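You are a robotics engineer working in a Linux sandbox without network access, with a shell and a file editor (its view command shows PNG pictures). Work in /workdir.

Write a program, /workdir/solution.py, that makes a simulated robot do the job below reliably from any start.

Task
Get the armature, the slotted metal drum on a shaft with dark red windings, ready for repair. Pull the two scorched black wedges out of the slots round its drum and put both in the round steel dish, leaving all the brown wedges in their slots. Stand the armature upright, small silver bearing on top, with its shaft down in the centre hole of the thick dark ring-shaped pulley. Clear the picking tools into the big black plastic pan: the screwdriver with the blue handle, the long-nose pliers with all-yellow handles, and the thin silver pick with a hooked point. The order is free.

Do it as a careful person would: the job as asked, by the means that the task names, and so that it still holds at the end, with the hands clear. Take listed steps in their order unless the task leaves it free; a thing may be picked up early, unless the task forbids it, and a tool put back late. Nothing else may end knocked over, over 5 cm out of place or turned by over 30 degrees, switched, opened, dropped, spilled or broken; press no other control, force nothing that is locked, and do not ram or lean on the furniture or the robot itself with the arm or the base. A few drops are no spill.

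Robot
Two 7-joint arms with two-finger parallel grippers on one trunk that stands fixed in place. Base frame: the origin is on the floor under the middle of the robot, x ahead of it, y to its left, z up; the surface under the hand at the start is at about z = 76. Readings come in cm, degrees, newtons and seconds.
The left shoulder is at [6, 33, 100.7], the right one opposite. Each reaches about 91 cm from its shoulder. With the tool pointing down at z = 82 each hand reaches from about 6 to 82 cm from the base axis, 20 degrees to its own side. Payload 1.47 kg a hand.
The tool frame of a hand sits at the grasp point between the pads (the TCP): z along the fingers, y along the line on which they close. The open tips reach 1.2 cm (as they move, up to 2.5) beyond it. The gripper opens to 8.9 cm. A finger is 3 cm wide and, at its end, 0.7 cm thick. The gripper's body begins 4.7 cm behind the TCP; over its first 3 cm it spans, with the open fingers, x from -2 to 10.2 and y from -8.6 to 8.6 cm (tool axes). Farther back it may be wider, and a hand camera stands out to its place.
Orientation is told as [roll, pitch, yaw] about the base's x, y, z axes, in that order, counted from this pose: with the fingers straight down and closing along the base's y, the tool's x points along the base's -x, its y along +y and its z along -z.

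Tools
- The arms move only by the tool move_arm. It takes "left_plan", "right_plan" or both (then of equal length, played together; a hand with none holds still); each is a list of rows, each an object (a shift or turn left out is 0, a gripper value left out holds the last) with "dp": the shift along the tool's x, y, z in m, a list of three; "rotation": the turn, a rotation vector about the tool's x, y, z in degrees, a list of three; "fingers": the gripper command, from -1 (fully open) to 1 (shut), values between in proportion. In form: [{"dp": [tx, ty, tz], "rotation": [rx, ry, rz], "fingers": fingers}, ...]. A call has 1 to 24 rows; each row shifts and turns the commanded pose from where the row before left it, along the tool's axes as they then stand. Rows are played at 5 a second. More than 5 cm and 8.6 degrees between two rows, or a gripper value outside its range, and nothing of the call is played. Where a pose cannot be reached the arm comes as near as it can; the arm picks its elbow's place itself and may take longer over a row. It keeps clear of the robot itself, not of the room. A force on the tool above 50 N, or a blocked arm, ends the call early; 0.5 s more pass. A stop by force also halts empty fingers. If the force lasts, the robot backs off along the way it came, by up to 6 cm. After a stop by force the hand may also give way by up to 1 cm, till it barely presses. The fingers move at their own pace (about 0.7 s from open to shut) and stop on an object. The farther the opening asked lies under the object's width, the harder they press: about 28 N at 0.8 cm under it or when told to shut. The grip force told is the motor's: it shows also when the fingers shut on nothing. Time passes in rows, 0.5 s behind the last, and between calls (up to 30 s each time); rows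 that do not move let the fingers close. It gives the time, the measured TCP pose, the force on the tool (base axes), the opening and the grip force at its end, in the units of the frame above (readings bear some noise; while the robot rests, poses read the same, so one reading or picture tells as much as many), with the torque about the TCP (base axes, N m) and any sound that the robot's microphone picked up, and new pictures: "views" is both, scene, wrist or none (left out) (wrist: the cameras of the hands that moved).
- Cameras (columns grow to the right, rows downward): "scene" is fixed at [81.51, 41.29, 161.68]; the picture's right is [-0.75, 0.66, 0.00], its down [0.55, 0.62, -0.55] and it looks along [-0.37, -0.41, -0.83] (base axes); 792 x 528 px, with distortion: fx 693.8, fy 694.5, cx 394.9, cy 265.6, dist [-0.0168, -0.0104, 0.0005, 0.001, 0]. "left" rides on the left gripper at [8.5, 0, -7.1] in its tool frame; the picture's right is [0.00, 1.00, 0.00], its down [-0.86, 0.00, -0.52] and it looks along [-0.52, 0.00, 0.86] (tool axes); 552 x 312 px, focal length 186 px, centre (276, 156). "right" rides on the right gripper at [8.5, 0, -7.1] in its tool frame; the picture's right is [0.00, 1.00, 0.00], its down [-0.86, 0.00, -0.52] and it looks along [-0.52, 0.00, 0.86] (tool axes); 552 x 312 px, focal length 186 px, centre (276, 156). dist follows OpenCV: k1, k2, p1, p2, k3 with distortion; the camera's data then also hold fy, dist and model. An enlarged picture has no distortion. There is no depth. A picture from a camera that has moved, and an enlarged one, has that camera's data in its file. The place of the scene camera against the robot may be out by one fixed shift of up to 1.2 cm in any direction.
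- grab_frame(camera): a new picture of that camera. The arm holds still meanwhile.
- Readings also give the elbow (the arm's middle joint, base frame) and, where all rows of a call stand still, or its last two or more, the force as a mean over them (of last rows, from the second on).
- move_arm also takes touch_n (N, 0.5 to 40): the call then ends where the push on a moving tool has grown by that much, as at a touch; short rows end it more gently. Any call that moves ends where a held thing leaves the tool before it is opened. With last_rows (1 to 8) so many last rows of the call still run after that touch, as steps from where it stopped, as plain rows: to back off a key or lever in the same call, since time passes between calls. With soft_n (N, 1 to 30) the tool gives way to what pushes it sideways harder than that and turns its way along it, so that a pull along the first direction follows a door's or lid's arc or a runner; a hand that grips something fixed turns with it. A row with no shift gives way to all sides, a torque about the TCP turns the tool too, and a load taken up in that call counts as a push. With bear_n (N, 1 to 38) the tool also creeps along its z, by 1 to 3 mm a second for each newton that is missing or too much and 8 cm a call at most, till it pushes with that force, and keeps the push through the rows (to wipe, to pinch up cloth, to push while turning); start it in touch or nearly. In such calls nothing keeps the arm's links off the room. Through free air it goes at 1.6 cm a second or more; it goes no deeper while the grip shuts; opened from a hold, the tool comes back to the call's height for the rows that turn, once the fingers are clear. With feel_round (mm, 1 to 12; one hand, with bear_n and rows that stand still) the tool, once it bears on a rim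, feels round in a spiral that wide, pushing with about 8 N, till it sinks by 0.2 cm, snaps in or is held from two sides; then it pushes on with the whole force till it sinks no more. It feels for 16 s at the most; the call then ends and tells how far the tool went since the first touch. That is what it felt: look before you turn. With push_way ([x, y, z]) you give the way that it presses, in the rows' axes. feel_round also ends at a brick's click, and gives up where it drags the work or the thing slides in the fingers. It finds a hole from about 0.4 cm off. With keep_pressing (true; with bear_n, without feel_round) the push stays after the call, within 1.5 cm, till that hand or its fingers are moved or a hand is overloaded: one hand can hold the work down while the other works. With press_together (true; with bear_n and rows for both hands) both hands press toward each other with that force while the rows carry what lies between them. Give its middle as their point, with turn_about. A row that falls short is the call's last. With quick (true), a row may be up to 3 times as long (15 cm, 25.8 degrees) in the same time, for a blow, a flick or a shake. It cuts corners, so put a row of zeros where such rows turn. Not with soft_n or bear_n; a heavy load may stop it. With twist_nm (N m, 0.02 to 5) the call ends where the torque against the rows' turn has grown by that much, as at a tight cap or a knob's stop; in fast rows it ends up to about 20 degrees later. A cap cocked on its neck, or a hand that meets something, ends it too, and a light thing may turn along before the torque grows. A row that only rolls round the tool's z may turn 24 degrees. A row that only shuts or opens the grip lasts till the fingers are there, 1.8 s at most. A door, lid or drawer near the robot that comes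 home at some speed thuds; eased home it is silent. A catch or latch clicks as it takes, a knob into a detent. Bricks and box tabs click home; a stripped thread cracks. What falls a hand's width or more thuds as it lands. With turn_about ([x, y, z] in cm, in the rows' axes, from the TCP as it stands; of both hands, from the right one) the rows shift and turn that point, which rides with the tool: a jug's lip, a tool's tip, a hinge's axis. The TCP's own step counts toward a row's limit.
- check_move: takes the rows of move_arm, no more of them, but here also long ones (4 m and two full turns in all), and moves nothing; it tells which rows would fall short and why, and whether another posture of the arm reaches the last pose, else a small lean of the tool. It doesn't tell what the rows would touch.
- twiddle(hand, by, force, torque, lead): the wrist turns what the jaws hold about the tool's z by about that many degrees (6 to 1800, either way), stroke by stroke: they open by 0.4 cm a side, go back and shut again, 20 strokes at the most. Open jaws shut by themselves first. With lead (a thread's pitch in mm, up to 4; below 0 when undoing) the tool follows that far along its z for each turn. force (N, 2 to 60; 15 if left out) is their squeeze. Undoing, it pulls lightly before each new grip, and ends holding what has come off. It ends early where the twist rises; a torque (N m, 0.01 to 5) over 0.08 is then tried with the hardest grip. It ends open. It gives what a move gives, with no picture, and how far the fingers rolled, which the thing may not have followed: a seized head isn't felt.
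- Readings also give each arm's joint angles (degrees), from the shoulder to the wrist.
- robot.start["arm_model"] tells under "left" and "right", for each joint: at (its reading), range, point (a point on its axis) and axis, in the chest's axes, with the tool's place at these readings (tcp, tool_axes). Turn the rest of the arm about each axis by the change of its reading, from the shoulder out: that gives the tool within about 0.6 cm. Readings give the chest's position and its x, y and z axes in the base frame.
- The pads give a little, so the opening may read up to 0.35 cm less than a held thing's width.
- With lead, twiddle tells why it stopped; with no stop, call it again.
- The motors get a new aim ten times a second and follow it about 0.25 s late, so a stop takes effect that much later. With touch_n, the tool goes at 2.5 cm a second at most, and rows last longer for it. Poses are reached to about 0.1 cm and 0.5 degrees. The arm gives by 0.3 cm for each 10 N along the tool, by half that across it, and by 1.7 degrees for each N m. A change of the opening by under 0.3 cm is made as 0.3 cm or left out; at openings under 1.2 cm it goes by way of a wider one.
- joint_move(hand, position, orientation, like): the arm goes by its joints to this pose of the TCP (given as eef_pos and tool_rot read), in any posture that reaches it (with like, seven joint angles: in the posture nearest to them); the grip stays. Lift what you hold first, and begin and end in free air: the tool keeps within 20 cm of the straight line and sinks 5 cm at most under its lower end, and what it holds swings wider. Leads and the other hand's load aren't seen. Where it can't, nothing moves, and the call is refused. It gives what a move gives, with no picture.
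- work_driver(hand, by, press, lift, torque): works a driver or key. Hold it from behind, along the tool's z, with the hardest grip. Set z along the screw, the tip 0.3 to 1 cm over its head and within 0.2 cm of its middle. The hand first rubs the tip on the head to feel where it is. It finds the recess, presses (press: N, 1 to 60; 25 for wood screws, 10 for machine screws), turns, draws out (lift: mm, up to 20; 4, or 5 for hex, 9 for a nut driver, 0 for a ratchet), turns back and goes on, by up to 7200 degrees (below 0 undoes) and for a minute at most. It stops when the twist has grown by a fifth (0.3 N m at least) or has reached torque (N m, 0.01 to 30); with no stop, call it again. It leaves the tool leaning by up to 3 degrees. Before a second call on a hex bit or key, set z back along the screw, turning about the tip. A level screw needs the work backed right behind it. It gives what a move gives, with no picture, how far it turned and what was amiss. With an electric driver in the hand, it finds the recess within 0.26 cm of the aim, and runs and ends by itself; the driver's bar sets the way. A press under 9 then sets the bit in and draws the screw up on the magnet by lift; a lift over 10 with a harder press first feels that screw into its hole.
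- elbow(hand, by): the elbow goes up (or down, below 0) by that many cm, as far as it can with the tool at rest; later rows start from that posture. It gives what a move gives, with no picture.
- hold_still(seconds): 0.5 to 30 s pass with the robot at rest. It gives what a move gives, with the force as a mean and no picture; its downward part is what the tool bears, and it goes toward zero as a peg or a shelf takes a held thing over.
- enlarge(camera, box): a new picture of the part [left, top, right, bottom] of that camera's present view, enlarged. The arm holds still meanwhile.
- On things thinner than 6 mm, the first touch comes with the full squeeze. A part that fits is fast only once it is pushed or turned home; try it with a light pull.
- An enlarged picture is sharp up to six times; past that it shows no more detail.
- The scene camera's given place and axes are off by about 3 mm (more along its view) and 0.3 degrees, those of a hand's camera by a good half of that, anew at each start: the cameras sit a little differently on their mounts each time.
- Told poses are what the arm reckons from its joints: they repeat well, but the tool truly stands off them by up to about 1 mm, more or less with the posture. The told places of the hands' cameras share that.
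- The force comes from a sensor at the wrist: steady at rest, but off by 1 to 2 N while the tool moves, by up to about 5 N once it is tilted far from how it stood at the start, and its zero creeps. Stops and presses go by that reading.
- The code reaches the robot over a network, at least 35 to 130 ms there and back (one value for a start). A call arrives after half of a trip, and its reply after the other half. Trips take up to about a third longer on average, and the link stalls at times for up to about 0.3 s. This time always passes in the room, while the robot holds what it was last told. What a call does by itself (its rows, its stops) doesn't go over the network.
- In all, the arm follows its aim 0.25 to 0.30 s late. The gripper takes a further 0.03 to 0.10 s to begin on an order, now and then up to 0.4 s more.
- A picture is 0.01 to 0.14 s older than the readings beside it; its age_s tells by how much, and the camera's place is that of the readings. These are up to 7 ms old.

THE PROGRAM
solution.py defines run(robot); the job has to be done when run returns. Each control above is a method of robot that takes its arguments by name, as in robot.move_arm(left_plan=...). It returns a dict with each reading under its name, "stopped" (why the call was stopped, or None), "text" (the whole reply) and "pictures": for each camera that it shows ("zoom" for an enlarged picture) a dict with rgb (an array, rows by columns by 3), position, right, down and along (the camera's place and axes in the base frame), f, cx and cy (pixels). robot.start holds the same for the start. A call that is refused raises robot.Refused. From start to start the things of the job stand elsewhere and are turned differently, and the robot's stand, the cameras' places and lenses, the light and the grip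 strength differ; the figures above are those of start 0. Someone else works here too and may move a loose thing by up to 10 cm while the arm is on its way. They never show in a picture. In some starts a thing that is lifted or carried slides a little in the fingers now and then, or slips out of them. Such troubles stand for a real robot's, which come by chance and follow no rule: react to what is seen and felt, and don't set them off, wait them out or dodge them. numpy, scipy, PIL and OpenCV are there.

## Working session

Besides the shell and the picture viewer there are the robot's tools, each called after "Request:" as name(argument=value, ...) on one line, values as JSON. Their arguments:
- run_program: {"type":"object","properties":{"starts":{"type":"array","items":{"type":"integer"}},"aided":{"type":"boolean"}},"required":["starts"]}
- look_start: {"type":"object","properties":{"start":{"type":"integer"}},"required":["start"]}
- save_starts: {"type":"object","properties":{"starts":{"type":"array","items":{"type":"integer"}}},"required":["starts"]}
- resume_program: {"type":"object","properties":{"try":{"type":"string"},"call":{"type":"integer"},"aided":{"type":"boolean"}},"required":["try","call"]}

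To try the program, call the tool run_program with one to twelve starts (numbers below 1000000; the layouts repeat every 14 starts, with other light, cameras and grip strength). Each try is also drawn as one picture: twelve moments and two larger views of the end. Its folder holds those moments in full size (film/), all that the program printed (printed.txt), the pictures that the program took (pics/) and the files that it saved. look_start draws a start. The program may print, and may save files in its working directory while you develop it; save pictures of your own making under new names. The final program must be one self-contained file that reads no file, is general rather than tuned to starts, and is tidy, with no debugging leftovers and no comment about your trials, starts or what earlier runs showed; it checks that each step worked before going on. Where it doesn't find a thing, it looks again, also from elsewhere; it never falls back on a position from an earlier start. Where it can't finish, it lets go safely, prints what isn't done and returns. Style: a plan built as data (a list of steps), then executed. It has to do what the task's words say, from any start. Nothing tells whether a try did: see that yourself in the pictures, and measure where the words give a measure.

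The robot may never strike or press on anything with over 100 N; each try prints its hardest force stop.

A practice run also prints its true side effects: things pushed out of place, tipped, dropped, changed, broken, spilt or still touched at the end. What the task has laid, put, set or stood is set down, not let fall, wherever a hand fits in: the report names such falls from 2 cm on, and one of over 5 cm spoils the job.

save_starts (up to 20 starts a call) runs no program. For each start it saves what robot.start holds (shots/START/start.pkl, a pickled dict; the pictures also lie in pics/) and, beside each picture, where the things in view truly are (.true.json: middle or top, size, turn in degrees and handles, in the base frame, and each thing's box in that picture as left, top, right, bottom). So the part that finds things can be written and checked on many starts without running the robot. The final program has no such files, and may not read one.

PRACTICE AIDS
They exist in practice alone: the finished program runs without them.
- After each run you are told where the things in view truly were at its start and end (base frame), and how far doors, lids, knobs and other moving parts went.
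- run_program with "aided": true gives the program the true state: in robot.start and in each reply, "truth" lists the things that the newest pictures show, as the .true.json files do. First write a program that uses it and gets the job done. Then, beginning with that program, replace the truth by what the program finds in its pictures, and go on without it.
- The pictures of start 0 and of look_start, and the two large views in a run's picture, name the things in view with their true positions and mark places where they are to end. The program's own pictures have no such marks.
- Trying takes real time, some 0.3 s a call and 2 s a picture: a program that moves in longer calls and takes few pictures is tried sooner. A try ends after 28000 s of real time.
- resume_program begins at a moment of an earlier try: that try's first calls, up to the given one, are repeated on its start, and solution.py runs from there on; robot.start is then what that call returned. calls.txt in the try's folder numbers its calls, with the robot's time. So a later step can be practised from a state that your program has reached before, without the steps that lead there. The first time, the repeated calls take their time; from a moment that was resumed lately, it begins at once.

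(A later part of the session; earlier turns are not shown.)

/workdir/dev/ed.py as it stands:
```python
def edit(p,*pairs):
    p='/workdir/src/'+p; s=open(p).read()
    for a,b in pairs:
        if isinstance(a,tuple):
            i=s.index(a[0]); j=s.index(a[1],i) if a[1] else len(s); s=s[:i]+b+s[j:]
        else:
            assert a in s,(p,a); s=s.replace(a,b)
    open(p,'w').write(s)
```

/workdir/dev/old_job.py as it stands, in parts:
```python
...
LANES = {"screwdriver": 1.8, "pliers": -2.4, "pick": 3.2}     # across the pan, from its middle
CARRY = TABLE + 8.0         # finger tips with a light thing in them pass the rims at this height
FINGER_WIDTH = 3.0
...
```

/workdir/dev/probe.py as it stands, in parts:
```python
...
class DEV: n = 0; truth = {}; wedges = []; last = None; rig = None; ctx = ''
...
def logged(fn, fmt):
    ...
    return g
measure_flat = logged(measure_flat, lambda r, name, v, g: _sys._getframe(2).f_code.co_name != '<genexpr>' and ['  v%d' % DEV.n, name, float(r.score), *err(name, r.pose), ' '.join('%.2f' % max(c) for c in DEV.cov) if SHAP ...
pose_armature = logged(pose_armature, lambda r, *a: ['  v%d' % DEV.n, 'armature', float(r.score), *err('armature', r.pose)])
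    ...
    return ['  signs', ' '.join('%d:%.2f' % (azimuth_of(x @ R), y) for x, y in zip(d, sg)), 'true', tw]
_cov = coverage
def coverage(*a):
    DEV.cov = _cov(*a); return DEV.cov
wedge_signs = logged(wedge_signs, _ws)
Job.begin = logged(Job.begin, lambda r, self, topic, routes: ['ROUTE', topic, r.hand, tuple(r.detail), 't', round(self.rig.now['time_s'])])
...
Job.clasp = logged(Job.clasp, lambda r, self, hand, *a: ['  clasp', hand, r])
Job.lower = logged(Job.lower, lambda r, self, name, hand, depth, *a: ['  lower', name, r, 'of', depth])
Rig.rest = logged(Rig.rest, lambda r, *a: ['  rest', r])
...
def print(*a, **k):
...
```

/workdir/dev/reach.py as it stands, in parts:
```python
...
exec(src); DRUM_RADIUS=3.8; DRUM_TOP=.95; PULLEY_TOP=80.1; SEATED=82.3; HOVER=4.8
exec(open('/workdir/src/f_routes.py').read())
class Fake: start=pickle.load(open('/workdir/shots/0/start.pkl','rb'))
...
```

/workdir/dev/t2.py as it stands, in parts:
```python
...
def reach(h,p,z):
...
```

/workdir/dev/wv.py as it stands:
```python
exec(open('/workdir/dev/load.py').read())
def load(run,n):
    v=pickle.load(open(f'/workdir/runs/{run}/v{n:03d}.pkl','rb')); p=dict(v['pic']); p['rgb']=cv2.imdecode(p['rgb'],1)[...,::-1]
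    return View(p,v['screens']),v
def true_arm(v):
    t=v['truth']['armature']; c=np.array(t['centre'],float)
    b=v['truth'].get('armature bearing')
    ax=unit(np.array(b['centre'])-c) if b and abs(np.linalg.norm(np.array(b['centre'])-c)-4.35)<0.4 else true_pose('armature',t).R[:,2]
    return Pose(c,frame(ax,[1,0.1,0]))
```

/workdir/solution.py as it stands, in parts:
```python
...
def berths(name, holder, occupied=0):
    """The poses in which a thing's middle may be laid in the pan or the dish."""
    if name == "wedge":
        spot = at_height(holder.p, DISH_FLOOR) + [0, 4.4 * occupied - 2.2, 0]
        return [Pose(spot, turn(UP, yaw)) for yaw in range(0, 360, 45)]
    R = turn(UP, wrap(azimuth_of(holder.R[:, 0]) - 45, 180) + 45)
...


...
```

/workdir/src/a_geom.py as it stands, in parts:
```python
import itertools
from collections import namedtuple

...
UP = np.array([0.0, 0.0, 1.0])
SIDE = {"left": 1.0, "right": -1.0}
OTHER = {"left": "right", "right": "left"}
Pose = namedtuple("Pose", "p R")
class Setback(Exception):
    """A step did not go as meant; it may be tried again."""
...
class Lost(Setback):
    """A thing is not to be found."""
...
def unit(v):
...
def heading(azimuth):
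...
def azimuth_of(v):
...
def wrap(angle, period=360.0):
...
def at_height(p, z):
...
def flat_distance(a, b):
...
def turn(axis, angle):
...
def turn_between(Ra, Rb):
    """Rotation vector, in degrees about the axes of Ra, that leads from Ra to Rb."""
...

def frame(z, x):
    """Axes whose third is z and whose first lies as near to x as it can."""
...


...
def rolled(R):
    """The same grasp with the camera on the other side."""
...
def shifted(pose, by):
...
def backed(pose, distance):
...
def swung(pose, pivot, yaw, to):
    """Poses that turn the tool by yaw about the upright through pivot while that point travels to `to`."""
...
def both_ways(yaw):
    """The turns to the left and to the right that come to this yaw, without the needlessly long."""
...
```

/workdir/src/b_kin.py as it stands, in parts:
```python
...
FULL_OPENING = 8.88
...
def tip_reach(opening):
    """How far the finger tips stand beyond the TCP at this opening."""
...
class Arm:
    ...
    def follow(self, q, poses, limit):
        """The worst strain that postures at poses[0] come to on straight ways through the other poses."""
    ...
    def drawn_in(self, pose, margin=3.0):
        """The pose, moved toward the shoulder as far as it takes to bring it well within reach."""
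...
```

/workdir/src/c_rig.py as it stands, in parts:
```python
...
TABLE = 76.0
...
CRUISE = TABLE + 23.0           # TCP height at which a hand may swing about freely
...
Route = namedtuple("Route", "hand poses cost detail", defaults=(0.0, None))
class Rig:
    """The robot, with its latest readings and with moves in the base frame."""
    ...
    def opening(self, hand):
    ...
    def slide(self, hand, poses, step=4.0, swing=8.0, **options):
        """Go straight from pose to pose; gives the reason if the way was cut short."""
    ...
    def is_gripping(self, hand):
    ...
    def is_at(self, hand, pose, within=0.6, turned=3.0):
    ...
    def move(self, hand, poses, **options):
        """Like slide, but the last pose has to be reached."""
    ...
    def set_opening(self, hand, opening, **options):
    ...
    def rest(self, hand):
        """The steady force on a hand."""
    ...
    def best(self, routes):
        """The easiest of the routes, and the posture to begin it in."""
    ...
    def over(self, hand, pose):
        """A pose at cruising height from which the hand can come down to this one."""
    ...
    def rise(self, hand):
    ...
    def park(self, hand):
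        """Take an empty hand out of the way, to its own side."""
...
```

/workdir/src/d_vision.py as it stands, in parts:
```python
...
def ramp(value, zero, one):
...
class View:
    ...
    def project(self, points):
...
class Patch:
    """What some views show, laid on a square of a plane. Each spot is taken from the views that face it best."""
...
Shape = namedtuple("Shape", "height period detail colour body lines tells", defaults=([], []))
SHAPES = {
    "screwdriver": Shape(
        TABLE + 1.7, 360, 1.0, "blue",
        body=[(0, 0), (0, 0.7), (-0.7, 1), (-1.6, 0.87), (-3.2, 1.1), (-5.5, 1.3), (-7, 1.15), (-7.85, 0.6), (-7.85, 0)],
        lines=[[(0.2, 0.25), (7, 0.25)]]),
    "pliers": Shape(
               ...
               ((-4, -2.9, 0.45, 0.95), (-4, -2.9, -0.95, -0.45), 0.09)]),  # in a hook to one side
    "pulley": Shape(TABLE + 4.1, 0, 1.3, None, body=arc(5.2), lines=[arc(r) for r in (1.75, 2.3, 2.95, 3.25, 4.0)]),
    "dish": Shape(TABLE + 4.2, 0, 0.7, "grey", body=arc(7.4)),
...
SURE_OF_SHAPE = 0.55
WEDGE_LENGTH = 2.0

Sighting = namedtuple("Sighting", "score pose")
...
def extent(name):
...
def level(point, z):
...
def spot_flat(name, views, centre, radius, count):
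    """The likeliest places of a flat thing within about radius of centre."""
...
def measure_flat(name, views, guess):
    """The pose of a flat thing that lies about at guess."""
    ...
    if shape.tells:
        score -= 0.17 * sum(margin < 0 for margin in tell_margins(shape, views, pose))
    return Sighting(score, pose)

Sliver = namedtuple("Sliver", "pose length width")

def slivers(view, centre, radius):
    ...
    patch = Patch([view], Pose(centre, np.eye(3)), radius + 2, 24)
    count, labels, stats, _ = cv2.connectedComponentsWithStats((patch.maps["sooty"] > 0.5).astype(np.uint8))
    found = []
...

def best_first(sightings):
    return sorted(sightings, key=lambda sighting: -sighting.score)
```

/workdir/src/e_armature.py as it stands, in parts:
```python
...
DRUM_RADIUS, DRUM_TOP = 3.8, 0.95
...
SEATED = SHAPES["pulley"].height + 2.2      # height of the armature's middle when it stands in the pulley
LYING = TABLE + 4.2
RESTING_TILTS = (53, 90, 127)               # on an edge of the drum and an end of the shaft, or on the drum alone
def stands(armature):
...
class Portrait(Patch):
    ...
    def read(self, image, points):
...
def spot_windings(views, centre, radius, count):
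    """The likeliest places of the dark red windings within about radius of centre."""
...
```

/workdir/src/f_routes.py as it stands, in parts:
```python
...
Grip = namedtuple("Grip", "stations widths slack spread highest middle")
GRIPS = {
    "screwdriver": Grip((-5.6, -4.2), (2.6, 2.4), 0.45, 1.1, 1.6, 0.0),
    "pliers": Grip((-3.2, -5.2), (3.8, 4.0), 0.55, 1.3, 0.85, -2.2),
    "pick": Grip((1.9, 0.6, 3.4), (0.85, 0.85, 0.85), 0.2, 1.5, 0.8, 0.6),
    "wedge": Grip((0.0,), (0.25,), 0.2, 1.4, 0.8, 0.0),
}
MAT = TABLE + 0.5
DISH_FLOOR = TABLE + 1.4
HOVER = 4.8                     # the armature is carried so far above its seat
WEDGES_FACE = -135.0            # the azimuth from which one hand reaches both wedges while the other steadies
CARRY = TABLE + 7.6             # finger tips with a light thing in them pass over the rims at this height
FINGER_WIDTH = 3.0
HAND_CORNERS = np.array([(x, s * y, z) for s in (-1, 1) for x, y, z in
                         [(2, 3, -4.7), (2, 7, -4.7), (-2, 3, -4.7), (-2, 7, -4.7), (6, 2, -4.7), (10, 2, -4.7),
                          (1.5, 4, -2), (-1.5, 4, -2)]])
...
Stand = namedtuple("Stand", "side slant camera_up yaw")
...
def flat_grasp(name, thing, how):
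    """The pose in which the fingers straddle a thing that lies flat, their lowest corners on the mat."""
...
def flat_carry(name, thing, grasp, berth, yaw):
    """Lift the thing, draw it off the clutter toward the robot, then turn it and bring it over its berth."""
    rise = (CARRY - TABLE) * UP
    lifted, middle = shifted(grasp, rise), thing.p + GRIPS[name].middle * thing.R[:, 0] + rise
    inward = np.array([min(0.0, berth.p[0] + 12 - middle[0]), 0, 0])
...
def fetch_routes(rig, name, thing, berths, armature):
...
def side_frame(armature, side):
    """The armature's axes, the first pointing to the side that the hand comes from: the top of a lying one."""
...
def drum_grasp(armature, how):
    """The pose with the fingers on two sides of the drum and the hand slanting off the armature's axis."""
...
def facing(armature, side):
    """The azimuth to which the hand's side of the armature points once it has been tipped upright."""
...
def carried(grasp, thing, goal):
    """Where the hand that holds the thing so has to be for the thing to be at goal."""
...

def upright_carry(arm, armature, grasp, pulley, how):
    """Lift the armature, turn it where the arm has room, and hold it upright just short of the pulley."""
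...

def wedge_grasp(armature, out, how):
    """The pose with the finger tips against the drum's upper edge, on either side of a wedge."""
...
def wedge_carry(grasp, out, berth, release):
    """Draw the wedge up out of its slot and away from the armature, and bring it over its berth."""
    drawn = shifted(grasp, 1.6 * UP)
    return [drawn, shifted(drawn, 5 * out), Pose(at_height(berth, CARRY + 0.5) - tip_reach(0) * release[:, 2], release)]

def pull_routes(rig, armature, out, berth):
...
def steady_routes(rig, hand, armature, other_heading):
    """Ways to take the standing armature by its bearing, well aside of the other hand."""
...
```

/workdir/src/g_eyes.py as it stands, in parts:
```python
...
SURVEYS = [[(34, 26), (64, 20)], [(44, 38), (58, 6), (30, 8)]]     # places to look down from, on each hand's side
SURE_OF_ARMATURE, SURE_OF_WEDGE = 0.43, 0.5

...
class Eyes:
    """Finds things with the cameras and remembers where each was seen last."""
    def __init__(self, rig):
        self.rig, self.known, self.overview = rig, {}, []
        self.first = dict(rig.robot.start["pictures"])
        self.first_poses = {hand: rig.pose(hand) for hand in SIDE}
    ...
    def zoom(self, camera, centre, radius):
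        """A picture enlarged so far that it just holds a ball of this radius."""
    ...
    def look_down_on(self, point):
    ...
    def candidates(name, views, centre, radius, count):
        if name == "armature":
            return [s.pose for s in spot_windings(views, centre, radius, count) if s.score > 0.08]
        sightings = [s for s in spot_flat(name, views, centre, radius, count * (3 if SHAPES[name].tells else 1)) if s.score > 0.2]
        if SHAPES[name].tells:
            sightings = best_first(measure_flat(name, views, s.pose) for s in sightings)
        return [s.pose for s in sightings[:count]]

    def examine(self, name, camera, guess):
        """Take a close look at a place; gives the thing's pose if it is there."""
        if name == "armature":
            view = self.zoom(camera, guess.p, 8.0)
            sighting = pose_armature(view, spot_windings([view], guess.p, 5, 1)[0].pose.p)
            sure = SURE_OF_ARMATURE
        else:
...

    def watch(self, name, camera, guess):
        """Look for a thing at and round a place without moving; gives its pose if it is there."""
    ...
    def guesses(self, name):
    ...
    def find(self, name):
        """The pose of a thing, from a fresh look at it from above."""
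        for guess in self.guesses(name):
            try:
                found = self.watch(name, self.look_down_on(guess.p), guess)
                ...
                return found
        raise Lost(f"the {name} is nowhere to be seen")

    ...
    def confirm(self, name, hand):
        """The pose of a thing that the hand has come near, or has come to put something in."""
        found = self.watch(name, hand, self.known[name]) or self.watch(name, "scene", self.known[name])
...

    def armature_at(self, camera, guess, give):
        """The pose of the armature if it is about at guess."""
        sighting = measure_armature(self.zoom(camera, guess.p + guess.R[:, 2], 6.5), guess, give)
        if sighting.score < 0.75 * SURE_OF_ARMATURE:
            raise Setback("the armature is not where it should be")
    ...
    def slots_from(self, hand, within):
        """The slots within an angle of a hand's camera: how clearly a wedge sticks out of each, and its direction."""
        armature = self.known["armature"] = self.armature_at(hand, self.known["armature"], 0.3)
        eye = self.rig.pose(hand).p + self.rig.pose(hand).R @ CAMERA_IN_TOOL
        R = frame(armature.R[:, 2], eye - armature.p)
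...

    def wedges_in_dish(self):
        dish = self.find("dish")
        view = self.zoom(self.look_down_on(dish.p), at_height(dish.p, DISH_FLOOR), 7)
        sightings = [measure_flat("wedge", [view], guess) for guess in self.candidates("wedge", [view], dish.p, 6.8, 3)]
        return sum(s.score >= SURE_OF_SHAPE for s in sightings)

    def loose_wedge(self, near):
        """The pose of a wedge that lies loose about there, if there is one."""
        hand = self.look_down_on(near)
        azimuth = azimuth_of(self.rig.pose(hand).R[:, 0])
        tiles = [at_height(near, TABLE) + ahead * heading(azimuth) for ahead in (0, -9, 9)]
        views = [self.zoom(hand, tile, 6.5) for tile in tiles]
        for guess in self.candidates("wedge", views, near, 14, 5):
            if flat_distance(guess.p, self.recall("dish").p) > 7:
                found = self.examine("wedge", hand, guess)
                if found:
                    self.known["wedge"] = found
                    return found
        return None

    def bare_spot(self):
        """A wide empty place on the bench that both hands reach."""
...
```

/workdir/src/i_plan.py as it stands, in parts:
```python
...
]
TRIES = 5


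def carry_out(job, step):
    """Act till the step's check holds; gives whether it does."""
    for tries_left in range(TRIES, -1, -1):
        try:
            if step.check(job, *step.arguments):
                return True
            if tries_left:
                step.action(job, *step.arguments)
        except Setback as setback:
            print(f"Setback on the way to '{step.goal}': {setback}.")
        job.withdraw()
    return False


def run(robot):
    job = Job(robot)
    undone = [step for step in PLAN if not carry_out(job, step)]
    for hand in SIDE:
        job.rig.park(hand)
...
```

```bash
cd /workdir; cat > /tmp/t.py <<'E'
exec(open('/workdir/dev/wv.py').read())
ims=[]
for run,n,c in [('009_start0',k,(66.2,1.2)) for k in (13,17,22,26,34)]+[('012_start10',32,(77.6,9.3)),('012_start10',32,(81.5,17.6)),('012_start10',33,(88.6,13.5))]:
    view,v=load(run,n); P=Patch([view],level(c,76.6),4,24)
    im=cv2.remap(view.rgb,(view.project(P.points)-0.5).astype(np.float32),None,cv2.INTER_CUBIC).clip(0,255).astype(np.uint8)[...,::-1].copy()
    ims.append(np.vstack([im]+[cv2.cvtColor((P.maps[k]*255).astype(np.uint8),cv2.COLOR_GRAY2BGR) for k in('sooty',)]))
cv2.imwrite('/tmp/a.png',np.hstack(ims))
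E
python3 /tmp/t.py
```

```text
(no output)
```

View /tmp/a.png

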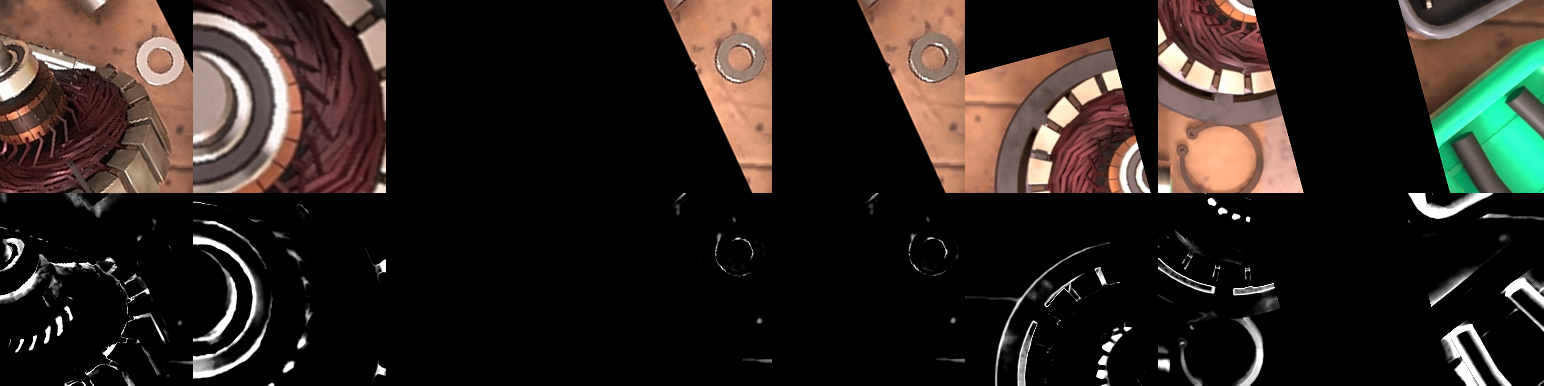

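```bash
cd /workdir; cat > /tmp/e.py <<'E'
exec(open('/workdir/dev/ed.py').read())
edit('d_vision.py',
 ('        score -= 0.17 * sum(margin < 0 for margin in tell_margins(shape, views, pose))','        score -= 0.17 * ramp(np.array(tell_margins(shape, views, pose)), 0, -0.1).sum()'),
 ('    "pulley": Shape','''    "wedge": Shape(TABLE + 0.5, 180, 1.0, "sooty", body=[(1, 0), (1, 0.2), (-1, 0.2), (-1, 0)]),
    "pulley": Shape'''),('WEDGE_LENGTH = 2.0\n',''),
 (('Sliver = namedtuple','def best_first'),'''def spot_wedges(view, centre, radius, in_dish):
    """Small black bars that lie by themselves within radius of centre, at its height. In the dish, two may touch."""
    patch = Patch([view], Pose(centre, np.eye(3)), radius + 2, 24)
    count, labels, stats, _ = cv2.connectedComponentsWithStats((patch.maps["sooty"] > 0.5).astype(np.uint8))
    found = []
    for label in np.flatnonzero(stats[1:, cv2.CC_STAT_AREA] > 0.2 * patch.scale ** 2) + 1:
        blob = labels == label
        points = patch.points[blob]
        variances, axes = np.linalg.eigh(np.cov(points[:, :2].T))
        width, length = np.sqrt(12 * np.abs(variances))
        pose = Pose(points.mean(axis=0), turn(UP, azimuth_of(axes[:, 1])))
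        if flat_distance(pose.p, centre) > radius or not 1.7 < length < 4.4:
            continue
        is_bar = length < 2.3 and width < 0.6 and len(points) > 0.85 * length * width * patch.scale ** 2
        gap = cv2.distanceTransform((~blob).astype(np.uint8), cv2.DIST_L2, 3) / patch.scale
        around = (gap > 0.2) & (gap < 0.7)
        if in_dish:
            found += [Sighting(1.0, pose)] * (1 if is_bar else 2 * (len(points) < 1.9 * patch.scale ** 2))
        elif is_bar and patch.clear[around].all() and patch.maps["grey"][around].mean() < 0.6:
            found.append(Sighting(1 - 1.3 * patch.maps["slender"][around].mean() - abs(length - 2) / 2, pose))
    return best_first(found)


'''),('    count, labels, stats, _ = cv2.conn','    _, labels, stats, _ = cv2.conn'))
edit('f_routes.py',
 ('Grip((-5.6, -4.2), (2.6, 2.4), 0.45, 1.1, 1.6, 0.0)','Grip((-6.5, -5.0), (2.6, 2.6), 0.45, 1.1, 1.7, 0.0)'),
 ('1.5, 0.8, 0.6)','1.5, 0.85, 0.6)'),('1.4, 0.8, 0.0)','1.4, 0.7, 0.0)'),
 ('''HOVER = 4.8                     # the armature is carried so far above its seat
''','''OVER_PULLEY = SEATED + 5.0      # heights of the armature's middle: with its shaft clear of the pulley,
OVER_MAT = SEATED + 2.4         # and clear of the small things on the mat
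'''),
 ('    rise = (CARRY - TABLE) * UP\n','    rise = (CARRY + tip_reach(0) - grasp.p[2]) * UP\n'),
 ('CARRY = TABLE + 7.6 ','CARRY = TABLE + 8.0 '),
 (('def upright_carry','def wedge_grasp'),'''def scrapes(pose):
    """Whether the body of the hand comes down among the things on the mat."""
    return (pose.p + HAND_CORNERS @ pose.R.T)[:, 2].min() < TABLE + 2.8 or pose.R[2, 2] > -0.45


def upright_carry(arm, armature, grasp, pulley, how):
    """Lift the armature, turn it where the arm has room, and hold it upright just short of the pulley."""
    near_pulley = flat_distance(armature.p, pulley.p) < 11.5
    middle = at_height(armature.p, OVER_PULLEY if near_pulley else LYING + 2.6)
    lifted = shifted(grasp, middle - armature.p)
    turning = swung(lifted, middle, how.yaw, middle)
    inward = max((arm.drawn_in(pose, 2.0).p - pose.p for pose in turning), key=np.linalg.norm)
    short = at_height(pulley.p, OVER_PULLEY if near_pulley else OVER_MAT) + 12 * unit((middle + inward - pulley.p) * [1, 1, 0])
    goal = Pose(short, frame(UP, heading(facing(armature, how.side) + how.yaw)))
    upright = carried(grasp, Pose(armature.p, side_frame(armature, how.side)), goal)
    return [lifted] + [shifted(pose, inward) for pose in [lifted] + turning] + [upright]


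def stand_routes(rig, armature, pulley, wedges):
    """Ways to stand the armature in the pulley, cheapest where its scorched wedges come to face the hands."""
    sides = range(120, 241, 20) if stands(armature) else [None]
    routes = []
    for hand, side, slant, camera_up in itertools.product(SIDE, sides, (45, 53, 37, 60), (True, False)):
        grasp = drum_grasp(armature, Stand(side, slant, camera_up, 0))
        hover, held = backed(grasp, 7), Pose(armature.p, side_frame(armature, side))
        offset = azimuth_of(np.sum(wedges, axis=0) @ held.R) if len(wedges) else 0.0
        for end in WEDGES_FACE - 9 + np.array([0, -8, 8, -18, -30, -45, -60, -80, 20]):
            seated = carried(grasp, held, Pose(at_height(pulley.p, SEATED), frame(UP, heading(end))))
            if scrapes(grasp) or scrapes(seated):
                continue
            for yaw in both_ways(end - facing(armature, side)):
                how = Stand(side, slant, camera_up, round(yaw))
                poses = ([rig.over(hand, hover), hover, grasp] + upright_carry(rig.arms[hand], armature, grasp, pulley, how)
                         + [shifted(seated, (OVER_PULLEY - SEATED) * UP), seated])
                miss = abs(wrap(end + offset - WEDGES_FACE))
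                cost = 20 * np.tanh(miss / 70) + abs(yaw) / 90 + abs(slant - 45) / 5 + 6 * (not camera_up)
                routes.append(Route(hand, poses, cost, how))
    return routes


def righting_carry(armature, grasp):
    """Lift the armature a little and tip it till its bearing is the higher end."""
    goal = Pose(at_height(armature.p, LYING + 2), turn(UP, azimuth_of(armature.R[:, 2])) @ turn([0, 1, 0], RESTING_TILTS[0]))
    held = Pose(armature.p, side_frame(armature, None))
    return [shifted(grasp, goal.p - armature.p), carried(grasp, held, Pose(goal.p, side_frame(goal, None)))]


def righting_routes(rig, armature):
    routes = []
    for hand, slant, camera_up in itertools.product(SIDE, (70, 80, 90, 100, 112), (True, False)):
        how = Stand(None, slant, camera_up, 0)
        grasp = drum_grasp(armature, how)
        hover, way = backed(grasp, 7), righting_carry(armature, grasp)
        laid = shifted(way[-1], -2 * UP)
        if not scrapes(grasp) and not scrapes(laid):
            routes.append(Route(hand, [rig.over(hand, hover), hover, grasp] + way + [laid], abs(slant - 90) / 5, how))
    return routes


'''))
edit('g_eyes.py',
 ('SURE_OF_ARMATURE, SURE_OF_WEDGE = 0.43, 0.5','SURE_OF_ARMATURE, SURE_OF_WEDGE = 0.37, 0.5'),
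 ('        self.first = dict(','        self.vain_searches = Counter()\n        self.first = dict('),
 ('''        sightings = [s for s in spot_flat''','''        if name == "wedge":
            return [s.pose for view in views for s in spot_wedges(view, at_height(centre, MAT), radius, False)][:count]
        sightings = [s for s in spot_flat'''),
 (('        if name == "armature":\n            view = self.zoom','    def watch'),'''        if name == "armature":
            view = self.zoom(camera, guess.p, 8.0)
            sighting = pose_armature(view, spot_windings([view], guess.p, 5, 1)[0].pose.p)
            return sighting.pose if sighting.score >= SURE_OF_ARMATURE else None
        centre = at_height(guess.p, SHAPES[name].height)
        view = self.zoom(camera, centre, extent(name) + 2)
        if name == "wedge":
            sightings = spot_wedges(view, centre, 2, False)
        else:
            sightings = [measure_flat(name, [view], spot_flat(name, [view], centre, 3, 1)[0].pose)]
        return next((s.pose for s in sightings if s.score >= SURE_OF_SHAPE), None)

'''),
 ('''        for guess in self.guesses(name):
''','''        for guess in self.guesses(name) if self.vain_searches[name] < 2 else ():
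'''),
 ('''        raise Lost(f"the {name} is nowhere''','''        self.vain_searches[name] += 1
        raise Lost(f"the {name} is nowhere'''),
 ('''        """The pose of a thing that the hand has come near, or has come to put something in."""''','''        """The pose of a thing that the hand has come near."""'''),
 ('''    def armature_at(''','''    def follow(self, name, hand):
        """The pose of the thing that the hand has come to put its load in: the known one, if the view bears it out."""
        known = self.known[name]
        sighting = measure_flat(name, [self.zoom(hand, known.p, extent(name) + 2)], known)
        if sighting.score >= 0.85 * SURE_OF_SHAPE and flat_distance(sighting.pose.p, known.p) < 0.5 + 0.1 * extent(name):
            return known
        return self.confirm(name, hand)

    def armature_at('''),
 ('0.75 * SURE_OF_ARMATURE','0.85 * SURE_OF_ARMATURE'),
 ('''        armature = self.known["armature"] = self.armature_at(hand, self.known["armature"], 0.3)
''','''        known = self.known["armature"]
        guess, give = (level(known.p, SEATED), 0.12) if stands(known) else (known, 0.3)
        armature = self.known["armature"] = self.armature_at(hand, guess, give)
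'''),
 (('    def wedges_in_dish','    def bare_spot'),'''    def wedges_in_dish(self):
        floor = at_height(self.find("dish").p, DISH_FLOOR)
        return len(spot_wedges(self.zoom(self.look_down_on(floor), floor, 7), floor, 5.4, True))

    def loose_wedge(self, near):
        """Whether a wedge lies loose about there."""
        hand = self.look_down_on(near)
        ahead = heading(azimuth_of(self.rig.pose(hand).R[:, 0]))
        for along, across in ((0, 0), (-8, 0), (8, 0), (0, -14), (0, 14)):
            tile = at_height(near, MAT) + along * ahead + across * np.cross(UP, ahead)
            for guess in self.candidates("wedge", [self.zoom(hand, tile, 5)], tile, 9, 3):
                found = self.examine("wedge", hand, guess)
                if found:
                    self.known["wedge"] = found
                    return True
        return False

'''))
edit('a_geom.py',('from collections import namedtuple','from collections import Counter, namedtuple'))
E
python3 /tmp/e.py; cat > src/h_job.py <<'E'


# --------------------------------------------------------------------------- the work

ARMATURE_WEIGHT = 5.0
LANES = {"screwdriver": (0.0, 1.2), "pliers": (1.8, -3.0), "pick": (0.0, 4.4)}     # along and across the pan


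def berths(name, holder, occupied):
    """The poses in which a thing's middle may be laid in the pan or the dish."""
    if name == "wedge":
        spot = at_height(holder.p, DISH_FLOOR) + 2.2 * heading(-90 + 180 * occupied + 90 * (occupied // 2))
        return [Pose(spot, turn(UP, yaw)) for yaw in range(0, 360, 45)]
    R = turn(UP, wrap(azimuth_of(holder.R[:, 0]) - 45, 180) + 45)
    along, across = LANES[name]
    return [Pose(at_height(holder.p, TABLE + 0.4) + across * R[:, 1] + along * way[:, 0], way) for way in (R, rolled(R))]


def has_moved(before, after):
    return flat_distance(before.p, after.p) > 2.0


Load = namedtuple("Load", "name hand width trail")      # the trail leads from where the thing can be put back


class Job:
    def __init__(self, robot):
        self.rig = Rig(robot)
        self.eyes = Eyes(self.rig)
        self.load = None
        self.tried = []             # the ways begun so far; a new try prefers another
        self.pulled = 0             # wedges that are out of their slots,
        self.laid = 0               # that have been set down in the dish,
        self.in_dish = 0            # and that were last seen there
        self.tried_slots = []       # directions from the armature's axis in which the fingers have been at work
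        self.mishaps = []           # where a wedge may lie loose, the latest place first

    # ----- shared moves

    def begin(self, topic, routes):
        """Bring a hand to the start of the best route, with the other one out of the way."""
        def repeats(route):
            return self.tried.count((topic, route.hand, route.detail[:-1]))

        route, _ = self.rig.best([route._replace(cost=route.cost + 3 * repeats(route)) for route in routes])
        self.tried.append((topic, route.hand, route.detail[:-1]))
        self.rig.park(OTHER[route.hand])
        return self.rig.begin([route])

    def feel(self, hand, pose, force=3.0, step=0.3):
        """Creep to a pose; gives how far short of it a touch ended the move."""
        self.rig.slide(hand, [pose], step=step, swing=3.0, touch_n=force)
        return float(np.linalg.norm(self.rig.pose(hand).p - pose.p))

    def approach(self, hand, pose):
        if self.feel(hand, pose, 4.0, 1.5) > 1.0:
            raise Setback("the hand met something on its way")

    def clasp(self, hand, width, slack):
        got = self.rig.set_opening(hand, 0)
        if abs(got - width) > slack:
            self.rig.set_opening(hand, got + 1.2)
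            raise Setback(f"the fingers closed to {got:.2f} cm, not on something {width} cm wide")
        return got

    def note_whereabouts(self):
        """Remember that the load has come down below the hand."""
        below = level(self.rig.pose(self.load.hand).p, TABLE)
        self.eyes.known[self.load.name] = below
        if self.load.name in ("wedge", "armature"):
            self.mishaps.insert(0, below.p)

    def check_hold(self, stopped):
        name, hand, width, _ = self.load
        if "left the tool" in (stopped or "") or self.rig.opening(hand) < 0.6 * width - 0.03:
            self.note_whereabouts()
            self.load = None
            raise Setback(f"the {name} slipped out of the fingers")

    def carry(self, poses, step=2.0):
        hand = self.load.hand
        stopped = self.rig.slide(hand, poses, step=step, swing=6.0)
        self.check_hold(stopped)
        if stopped or not self.rig.is_at(hand, poses[-1], within=1.0):
            self.load.trail.extend(poses[:np.argmin([distance(pose, self.rig.pose(hand)) for pose in poses])])
            raise Setback(f"the carry fell short: {stopped or 'out of reach'}")
        self.load.trail.extend(poses)

    def lower(self, depth, force):
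        """Take the load down till it rests, about depth lower; gives by how much it came to rest too high."""
        start = self.rig.pose(self.load.hand)
        self.check_hold(self.rig.slide(self.load.hand, [shifted(start, -(depth + 1.2) * UP)], step=0.35, touch_n=force))
        return depth - start.p[2] + self.rig.pose(self.load.hand).p[2]

    def let_go(self, hand, spread):
        self.rig.set_opening(hand, min(FULL_OPENING, self.rig.opening(hand) + spread))
        self.load = None

    def put_back(self):
        """Take the load back the way it came, and set it down."""
        hand, trail = self.load.hand, self.load.trail
        self.rig.slide(hand, trail[:0:-1], step=1.5, swing=6.0, touch_n=10.0)
        here = self.rig.pose(hand)
        self.feel(hand, Pose(at_height(here.p, TABLE + 1.5), here.R), 3.0)
        self.note_whereabouts()
        self.let_go(hand, 1.3)

    def withdraw(self):
        """Put down what is still held, and bring both hands up clear of everything."""
        if self.load:
            self.put_back()
        for hand in SIDE:
            here = self.rig.pose(hand)
            if here.p[2] < CRUISE - 1:
                if self.rig.is_gripping(hand):
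                    self.let_go(hand, 1.6)
                away = unit(UP - here.R[:, 2]) if here.R[2, 2] < -0.8 else -here.R[:, 2]
                self.rig.slide(hand, [shifted(here, 7 * away)], step=1.5)
                self.rig.rise(hand)

    def lay_in(self, holder, berth):
        """Set the load down at the berth that it has been brought over, following the holder if that has moved."""
        name, hand = self.load.name, self.load.hand
        for _ in range(3 if holder else 0):
            options = berths(name, self.eyes.follow(holder, hand), self.laid)
            before, berth = berth, max(options, key=lambda option: option.R[:, 0] @ berth.R[:, 0])
            if flat_distance(before.p, berth.p) < 0.5:
                break
            self.carry([carried(self.rig.pose(hand), before, berth)])
        if self.lower(CARRY - berth.p[2], 1.5 if name == "wedge" else 4.0) > 2.8:
            self.eyes.known.pop(holder, None)
            raise Setback(f"the {name} came down on something")
        if name == "wedge" and not holder:
            self.note_whereabouts()
        self.let_go(hand, 1.4 if name == "wedge" else 0.9)
        self.eyes.known[name] = Pose(berth.p - GRIPS[name].middle * berth.R[:, 0], berth.R)
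        self.laid += holder == "dish"

    # ----- things that lie flat

    def fetch(self, name, holder):
        """Pick a thing up and lay it in the holder, or half way there if no one hand reaches both."""
        rig, eyes, grip = self.rig, self.eyes, GRIPS[name]
        thing, places = eyes.known[name], berths(name, eyes.recall(holder), self.laid)
        try:
            route = self.begin(name, fetch_routes(rig, name, thing, places, eyes.known.get("armature")))
        except OutOfReach:
            holder, spot = None, eyes.bare_spot()
            places = [Pose(spot, turn(UP, yaw)) for yaw in (0, 180)]
            route = self.begin(name, fetch_routes(rig, name, thing, places, eyes.known.get("armature")))
        hand, how = route.hand, route.detail
        berth = max(places, key=lambda place: place.R[:, 0] @ turn(UP, how.yaw) @ thing.R[:, 0])

        rig.set_opening(hand, FULL_OPENING)
        self.approach(hand, route.poses[1])
        seen = eyes.confirm(name, hand)
        swivel = wrap(azimuth_of(seen.R[:, 0]) - azimuth_of(thing.R[:, 0]), SHAPES[name].period)
        if has_moved(thing, seen) or abs(swivel) > 15:
            raise Setback(f"the {name} has been moved")
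        thing = Pose(seen.p, turn(UP, swivel) @ thing.R)
        grasp = flat_grasp(name, thing, how)
        rig.set_opening(hand, grip.widths[how.station] + grip.spread)
        self.approach(hand, shifted(grasp, 3.5 * UP))
        self.feel(hand, shifted(grasp, -0.9 * UP))
        if MAT + rig.pose(hand).p[2] - grasp.p[2] > TABLE + grip.highest:
            raise Setback(f"the fingers did not get down beside the {name}")
        rig.slide(hand, [shifted(rig.pose(hand), min(0.1, grip.widths[0] / 20) * UP)])
        self.load = Load(name, hand, self.clasp(hand, grip.widths[how.station], grip.slack), [rig.pose(hand)])
        self.carry(flat_carry(name, thing, rig.pose(hand), berth, how.yaw - swivel))
        self.lay_in(holder, berth)

    def tool_is_in_pan(self, name):
        tool, pan = self.eyes.find(name), self.eyes.recall("pan")
        if flat_distance(tool.p, pan.p) < 25:
            pan = self.eyes.find("pan")
        along, across, _ = (tool.p + GRIPS[name].middle * tool.R[:, 0] - pan.p) @ pan.R
        return abs(along) < 9.5 and abs(across) < 6.8

    def clear_tool(self, name):
        self.fetch(name, "pan")

    # ----- the armature

    def armature_stands(self):
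        pulley, armature = self.eyes.recall("pulley"), self.eyes.find("armature")
        return stands(armature) and flat_distance(armature.p, pulley.p) < 1.7

    def take_armature(self, route):
        """Grip the armature by its drum and see that it comes up; gives where it lay and the grasp."""
        rig, hand = self.rig, route.hand
        rig.set_opening(hand, FULL_OPENING)
        self.approach(hand, route.poses[1])
        armature = self.eyes.armature_at(hand, self.eyes.known["armature"], 0.3)
        if has_moved(self.eyes.known["armature"], armature):
            raise Setback("the armature has been moved")
        grasp = drum_grasp(armature, route.detail)
        self.approach(hand, backed(grasp, 5.5))
        unladen = rig.rest(hand)
        if self.feel(hand, grasp) > 0.6:
            raise Setback("the fingers met something on the way down")
        self.load = Load("armature", hand, self.clasp(hand, 2 * DRUM_RADIUS, 0.4), [grasp])
        self.tried_slots, self.eyes.overview = [], []
        self.carry([shifted(grasp, 0.9 * UP)], step=0.3)
        if (unladen - rig.rest(hand))[2] < 0.65 * ARMATURE_WEIGHT:
            raise Setback("the armature slid in the fingers instead of coming up")
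        return armature, grasp

    def right_armature(self):
        """Lay the armature down again with its bearing as the higher end."""
        route = self.begin("righting", righting_routes(self.rig, self.eyes.known["armature"]))
        self.carry(righting_carry(*self.take_armature(route)), step=1.5)
        self.lower(2.0, 4.0)
        self.let_go(route.hand, FULL_OPENING)

    def stand_armature(self, wedges=None):
        rig, eyes = self.rig, self.eyes
        if eyes.known["armature"].R[2, 2] < -0.3:
            return self.right_armature()
        wedges = eyes.wedges(2 - self.pulled) if wedges is None else wedges
        pulley = eyes.recall("pulley")
        try:
            route = self.begin("armature", stand_routes(rig, eyes.known["armature"], pulley, wedges))
        except OutOfReach:
            if eyes.known["armature"].R[2, 2] > 0.3:
                raise
            return self.right_armature()
        hand = route.hand
        armature, grasp = self.take_armature(route)
        self.carry(upright_carry(rig.arms[hand], armature, grasp, pulley, route.detail), step=1.5)

        pulley = eyes.follow("pulley", hand)
        here = rig.pose(hand)
        held = eyes.armature_at(hand, carried(armature, grasp, here), 1.5)
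        held = Pose(held.p, frame(held.R[:, 2], -here.R[:, 2]))
        above = carried(here, held, Pose(at_height(pulley.p, OVER_PULLEY), frame(UP, held.R[:, 0])))
        self.carry([Pose(at_height(here.p, above.p[2]), above.R), above], step=1.5)
        if self.lower(OVER_PULLEY - SEATED, 4.0) > 2.2:
            eyes.known.pop("pulley")
            raise Setback("the shaft missed the hole")
        self.let_go(hand, FULL_OPENING)
        eyes.known["armature"] = level(pulley.p, SEATED)

    # ----- the wedges

    def dish_holds(self, count):
        if self.pulled >= count:
            self.in_dish = self.eyes.wedges_in_dish()
        return self.in_dish >= count

    def loose_wedge(self):
        """Whether a wedge lies loose at the place of some mishap."""
        return any(self.eyes.loose_wedge(place) for place in self.mishaps[:3])

    def clear_wedge(self, _count):
        """Bring one more wedge to the dish: one that has fallen, else one from its slot."""
        if self.pulled > self.in_dish and self.loose_wedge():
            return self.fetch("wedge", "dish")
        if self.pulled == 2:
            raise Lost("a wedge is nowhere to be seen")
        if not self.armature_stands():
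            return self.stand_armature()
        wedges = self.eyes.wedges(1, self.tried_slots)
        if wedges:
            try:
                return self.pull_wedge(wedges[0])
            except OutOfReach:
                self.withdraw()
        elif self.pulled == self.in_dish and self.loose_wedge():
            self.pulled += 1
            return self.fetch("wedge", "dish")
        self.stand_armature(wedges or [heading(WEDGES_FACE + 160)])

    def steady(self, hand, other_heading):
        """Take the armature by its bearing, if that is within reach."""
        try:
            route = self.rig.begin(steady_routes(self.rig, hand, level(self.eyes.known["armature"].p, SEATED), other_heading))
        except OutOfReach:
            return
        self.rig.set_opening(hand, 4.4)
        self.approach(hand, route.poses[1])
        if self.feel(hand, route.poses[2]) > 0.8:
            raise Setback("the fingers met something on the way to the bearing")
        self.clasp(hand, 2.4, 0.45)

    def pull_wedge(self, out):
        rig, eyes = self.rig, self.eyes
        berth = berths("wedge", eyes.recall("dish"), self.laid)[0]
        route = self.begin("pull", pull_routes(rig, level(eyes.known["armature"].p, SEATED), unit(out * [1, 1, 0]), berth.p))
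        hand = route.hand
        rig.set_opening(hand, FULL_OPENING)
        self.approach(hand, route.poses[1])
        self.steady(OTHER[hand], azimuth_of(-out))
        self.tried_slots.append(out)
        slots = eyes.slots_from(hand, 30)
        if not slots or slots[0].score < 0.6 * SURE_OF_WEDGE:
            raise Setback("the wedge is not where it seemed to be")
        out = unit(slots[0].way * [1, 1, 0])
        grasp = wedge_grasp(level(eyes.known["armature"].p, SEATED), out, route.detail)
        rig.set_opening(hand, 1.7)
        self.approach(hand, backed(grasp, 1.6))
        self.feel(hand, backed(grasp, -0.8), 1.5, 0.2)
        rig.slide(hand, [backed(rig.pose(hand), 0.14)])
        width = self.clasp(hand, 0.25, 0.19)

        way = wedge_carry(rig.pose(hand), out, berth.p, route.poses[-1].R)
        rig.slide(hand, way[:1], step=0.2)
        if rig.opening(hand) < 0.5 * width:
            self.mishaps.insert(0, rig.pose(hand).p + 4 * out)
            raise Setback("the fingers slid off the wedge")
        self.pulled, self.load = self.pulled + 1, Load("wedge", hand, width, [])
        self.carry(way[1:])
        self.load.trail.clear()
        self.lay_in("dish", berth)
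E
cat > /tmp/e.py <<'E'
exec(open('/workdir/dev/ed.py').read())
edit('a_geom.py',('def frame(z, x):','''def distance(a, b):
    """How far apart two poses are, with ten degrees counting as a centimetre."""
    return np.linalg.norm(a.p - b.p) + np.linalg.norm(turn_between(a.R, b.R)) / 10


def frame(z, x):'''))
edit('f_routes.py',('at_height(berth, CARRY + 0.5)','at_height(berth, CARRY)'))
edit('i_plan.py',(('def carry_out','def run'),'''def carry_out(job, step):
    """Act till the step's check holds; gives whether it does."""
    tries = 0
    while tries <= TRIES:
        try:
            if step.check(job, *step.arguments):
                return True
            if tries < TRIES:
                step.action(job, *step.arguments)
        except Setback as setback:
            print(f"Setback on the way to '{step.goal}': {setback}.")
            tries += 2 * isinstance(setback, Lost)
        job.withdraw()
        tries += 1
    return False


'''),('TRIES = 5','TRIES = 6'))
s=open('/workdir/dev/probe.py').read()
i=s.index('_cov = coverage'); j=s.index('wedge_signs = logged')
s=s[:i]+'''_cov = tell_margins
def tell_margins(*a):
    DEV.cov = _cov(*a); return DEV.cov
spot_wedges = logged(spot_wedges, lambda r, v, c, *a: ['  v%d' % DEV.n, 'wedges', *[(round(float(x.score), 2), x.pose.p[:2].round(1).tolist()) for x in r], 'true', [w['centre'] for w in DEV.wedges]])
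'''+s[j:]
s=s.replace("'%.2f' % max(c) for c in DEV.cov","'%.2f' % c for c in DEV.cov")
s=s.replace("lambda r, self, name, hand, depth, *a: ['  lower', name, r, 'of', depth]","lambda r, self, depth, *a: ['  lower', self.load.name, 'high by', r]")
open('/workdir/dev/probe.py','w').write(s)
E
python3 /tmp/e.py; ./build.sh dev; cat > /tmp/t.py <<'E'
exec(open('/workdir/dev/wv.py').read())
def mid(view,z):
    d=np.array([(276-view.centre[0])/view.focal[0],(156-view.centre[1])/view.focal[1],1])@view.axes; return view.eye+d*(z-view.eye[2])/d[2]
for run,n in [('012_start0',30),('012_start0',40),('012_start5',28),('012_start5',38),('012_start5',95),('012_start10',28)]:
    view,v=load(run,n); c=at_height(v['truth']['steel parts dish']['centre'],77.5); print(len(spot_wedges(view,c,5.4,True)),end=' ')
for run,ns in [('009_start0',(13,14,15,16,17,63)),('012_start10',(30,31,32,33,41)),('012_start3',(13,15,23,26)),('012_start0',(6,9,10,11,98,100,104,114))]:
  for n in ns:
    view,v=load(run,n); r=spot_wedges(view,mid(view,76.6),12,False)
    if r: print(run,n,[(round(float(s.score),2),s.pose.p[:2].round(1).tolist()) for s in r])
E
python3 /tmp/t.py; python3 dev/reach.py 2>&1 | tail -3; sed -n 1,30p dev/reach.py; grep -n "wedge\|fingers\|clasp" runs/012_start0/calls.txt | head -5; sed -n 1,3p runs/012_start0/calls.txt
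```

```text
1718 solution.py
1 2 1 2 2 1 009_start0 15 [(0.08, [60.5, 5.1])]
009_start0 17 [(0.25, [59.8, -4.0]), (0.25, [58.5, -2.6])]
012_start3 13 [(-0.07, [65.5, -7.1])]
012_start3 15 [(0.42, [60.8, -4.6]), (-0.02, [65.5, -7.0])]
012_start3 23 [(-0.1, [67.0, -26.1]), (-0.29, [66.2, -27.0]), (-0.4, [65.0, -27.0])]
012_start3 26 [(0.29, [65.7, -12.6]), (-0.11, [65.5, -6.0])]
import sys,pickle,time
src=''.join(open(f'/workdir/src/{f}.py').read() for f in ('a_geom','b_kin','c_rig'))
exec(src); DRUM_RADIUS=3.8; DRUM_TOP=.95; PULLEY_TOP=80.1; SEATED=82.3; HOVER=4.8
exec(open('/workdir/src/f_routes.py').read())
class Fake: start=pickle.load(open('/workdir/shots/0/start.pkl','rb'))
rig=Rig(Fake)
def P(p,yaw,tilt=0): return Pose(np.array(p,float),turn(UP,yaw)@turn([0,1,0],tilt))
def tryit(routes):
    t=time.time()
    try: r,q=rig.best(routes); return r,'%s%s c%.0f %.0fs'%(r.hand[0],tuple(r.detail or ()),rig.last_cost,time.time()-t)
    except OutOfReach: return None,'NONE %.0fs'%(time.time()-t)
L=[((0,0),(32.8,-11.6),(28.6,16.3,-176)),((0,-5),(31.1,-40.3),(30.7,-9.6,-2)),((0,-10),(34.4,-23.5),(33.3,24.6,-89)),((5,0),(45.3,-31.9),(34.1,-4.2,-75)),((5,5),(43.1,-28.2),(36.2,40.8,-50)),((5,-5),(40.1,-37),(35,-7.5,-60)),((0,0),(38.9,-19.1),(29,33.1,-111)),((5,-10),(40,-45),(35,35,0)),((0,10),(35,-5),(30,40,30)),((-5,0),(30,-30),(28,10,90)),((5,10),(35,-35),(30,30,0))]
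if __name__=='__main__':
  for (dx,dy),d,pn in [L[int(i)] for i in sys.argv[1:]]:
    s=np.array([dx,dy,0]); arm=P(np.array([62.7,5.2,80.2])+s,-132,53); pul=P(np.array([75.2,8.1,80.1])+s,0)
    F=side_frame(arm,None); wed=[F@heading(a) for a in (-18,36)]
    r,txt=tryit(stand_routes(rig,arm,pul,wed)); print((dx,dy),'stand',txt)
    st=Pose(at_height(pul.p,SEATED),np.eye(3))
    if r:
        end=facing(arm,None)+r.detail.yaw
        for a in (-18,36):
            out=heading(end+a); rp,txt=tryit(pull_routes(rig,st,out,np.array([*d,77.4])))
            t2=tryit(steady_routes(rig,OTHER[rp.hand],st,azimuth_of(-out)))[1] if rp else ''
            print('   wedge',round(azimuth_of(-out)),txt,'| hold',t2)
    pan=P([pn[0],pn[1],76.4],pn[2]); berths=[pan,Pose(pan.p,rolled(pan.R))]
    print('  ',*[n[:4]+' '+tryit(fetch_routes(rig,n,P(np.array(p)+s,y),berths,st))[1]+' |' for n,p,y in (('pick',[59.7,11.9,76.9],-32),('screwdriver',[67,-15.1,77.8],17),('pliers',[71.5,-17.9,77.1],14))])
1 3.6 s joint_move
2 4.4 s move_arm
3 8.0 s joint_move
```

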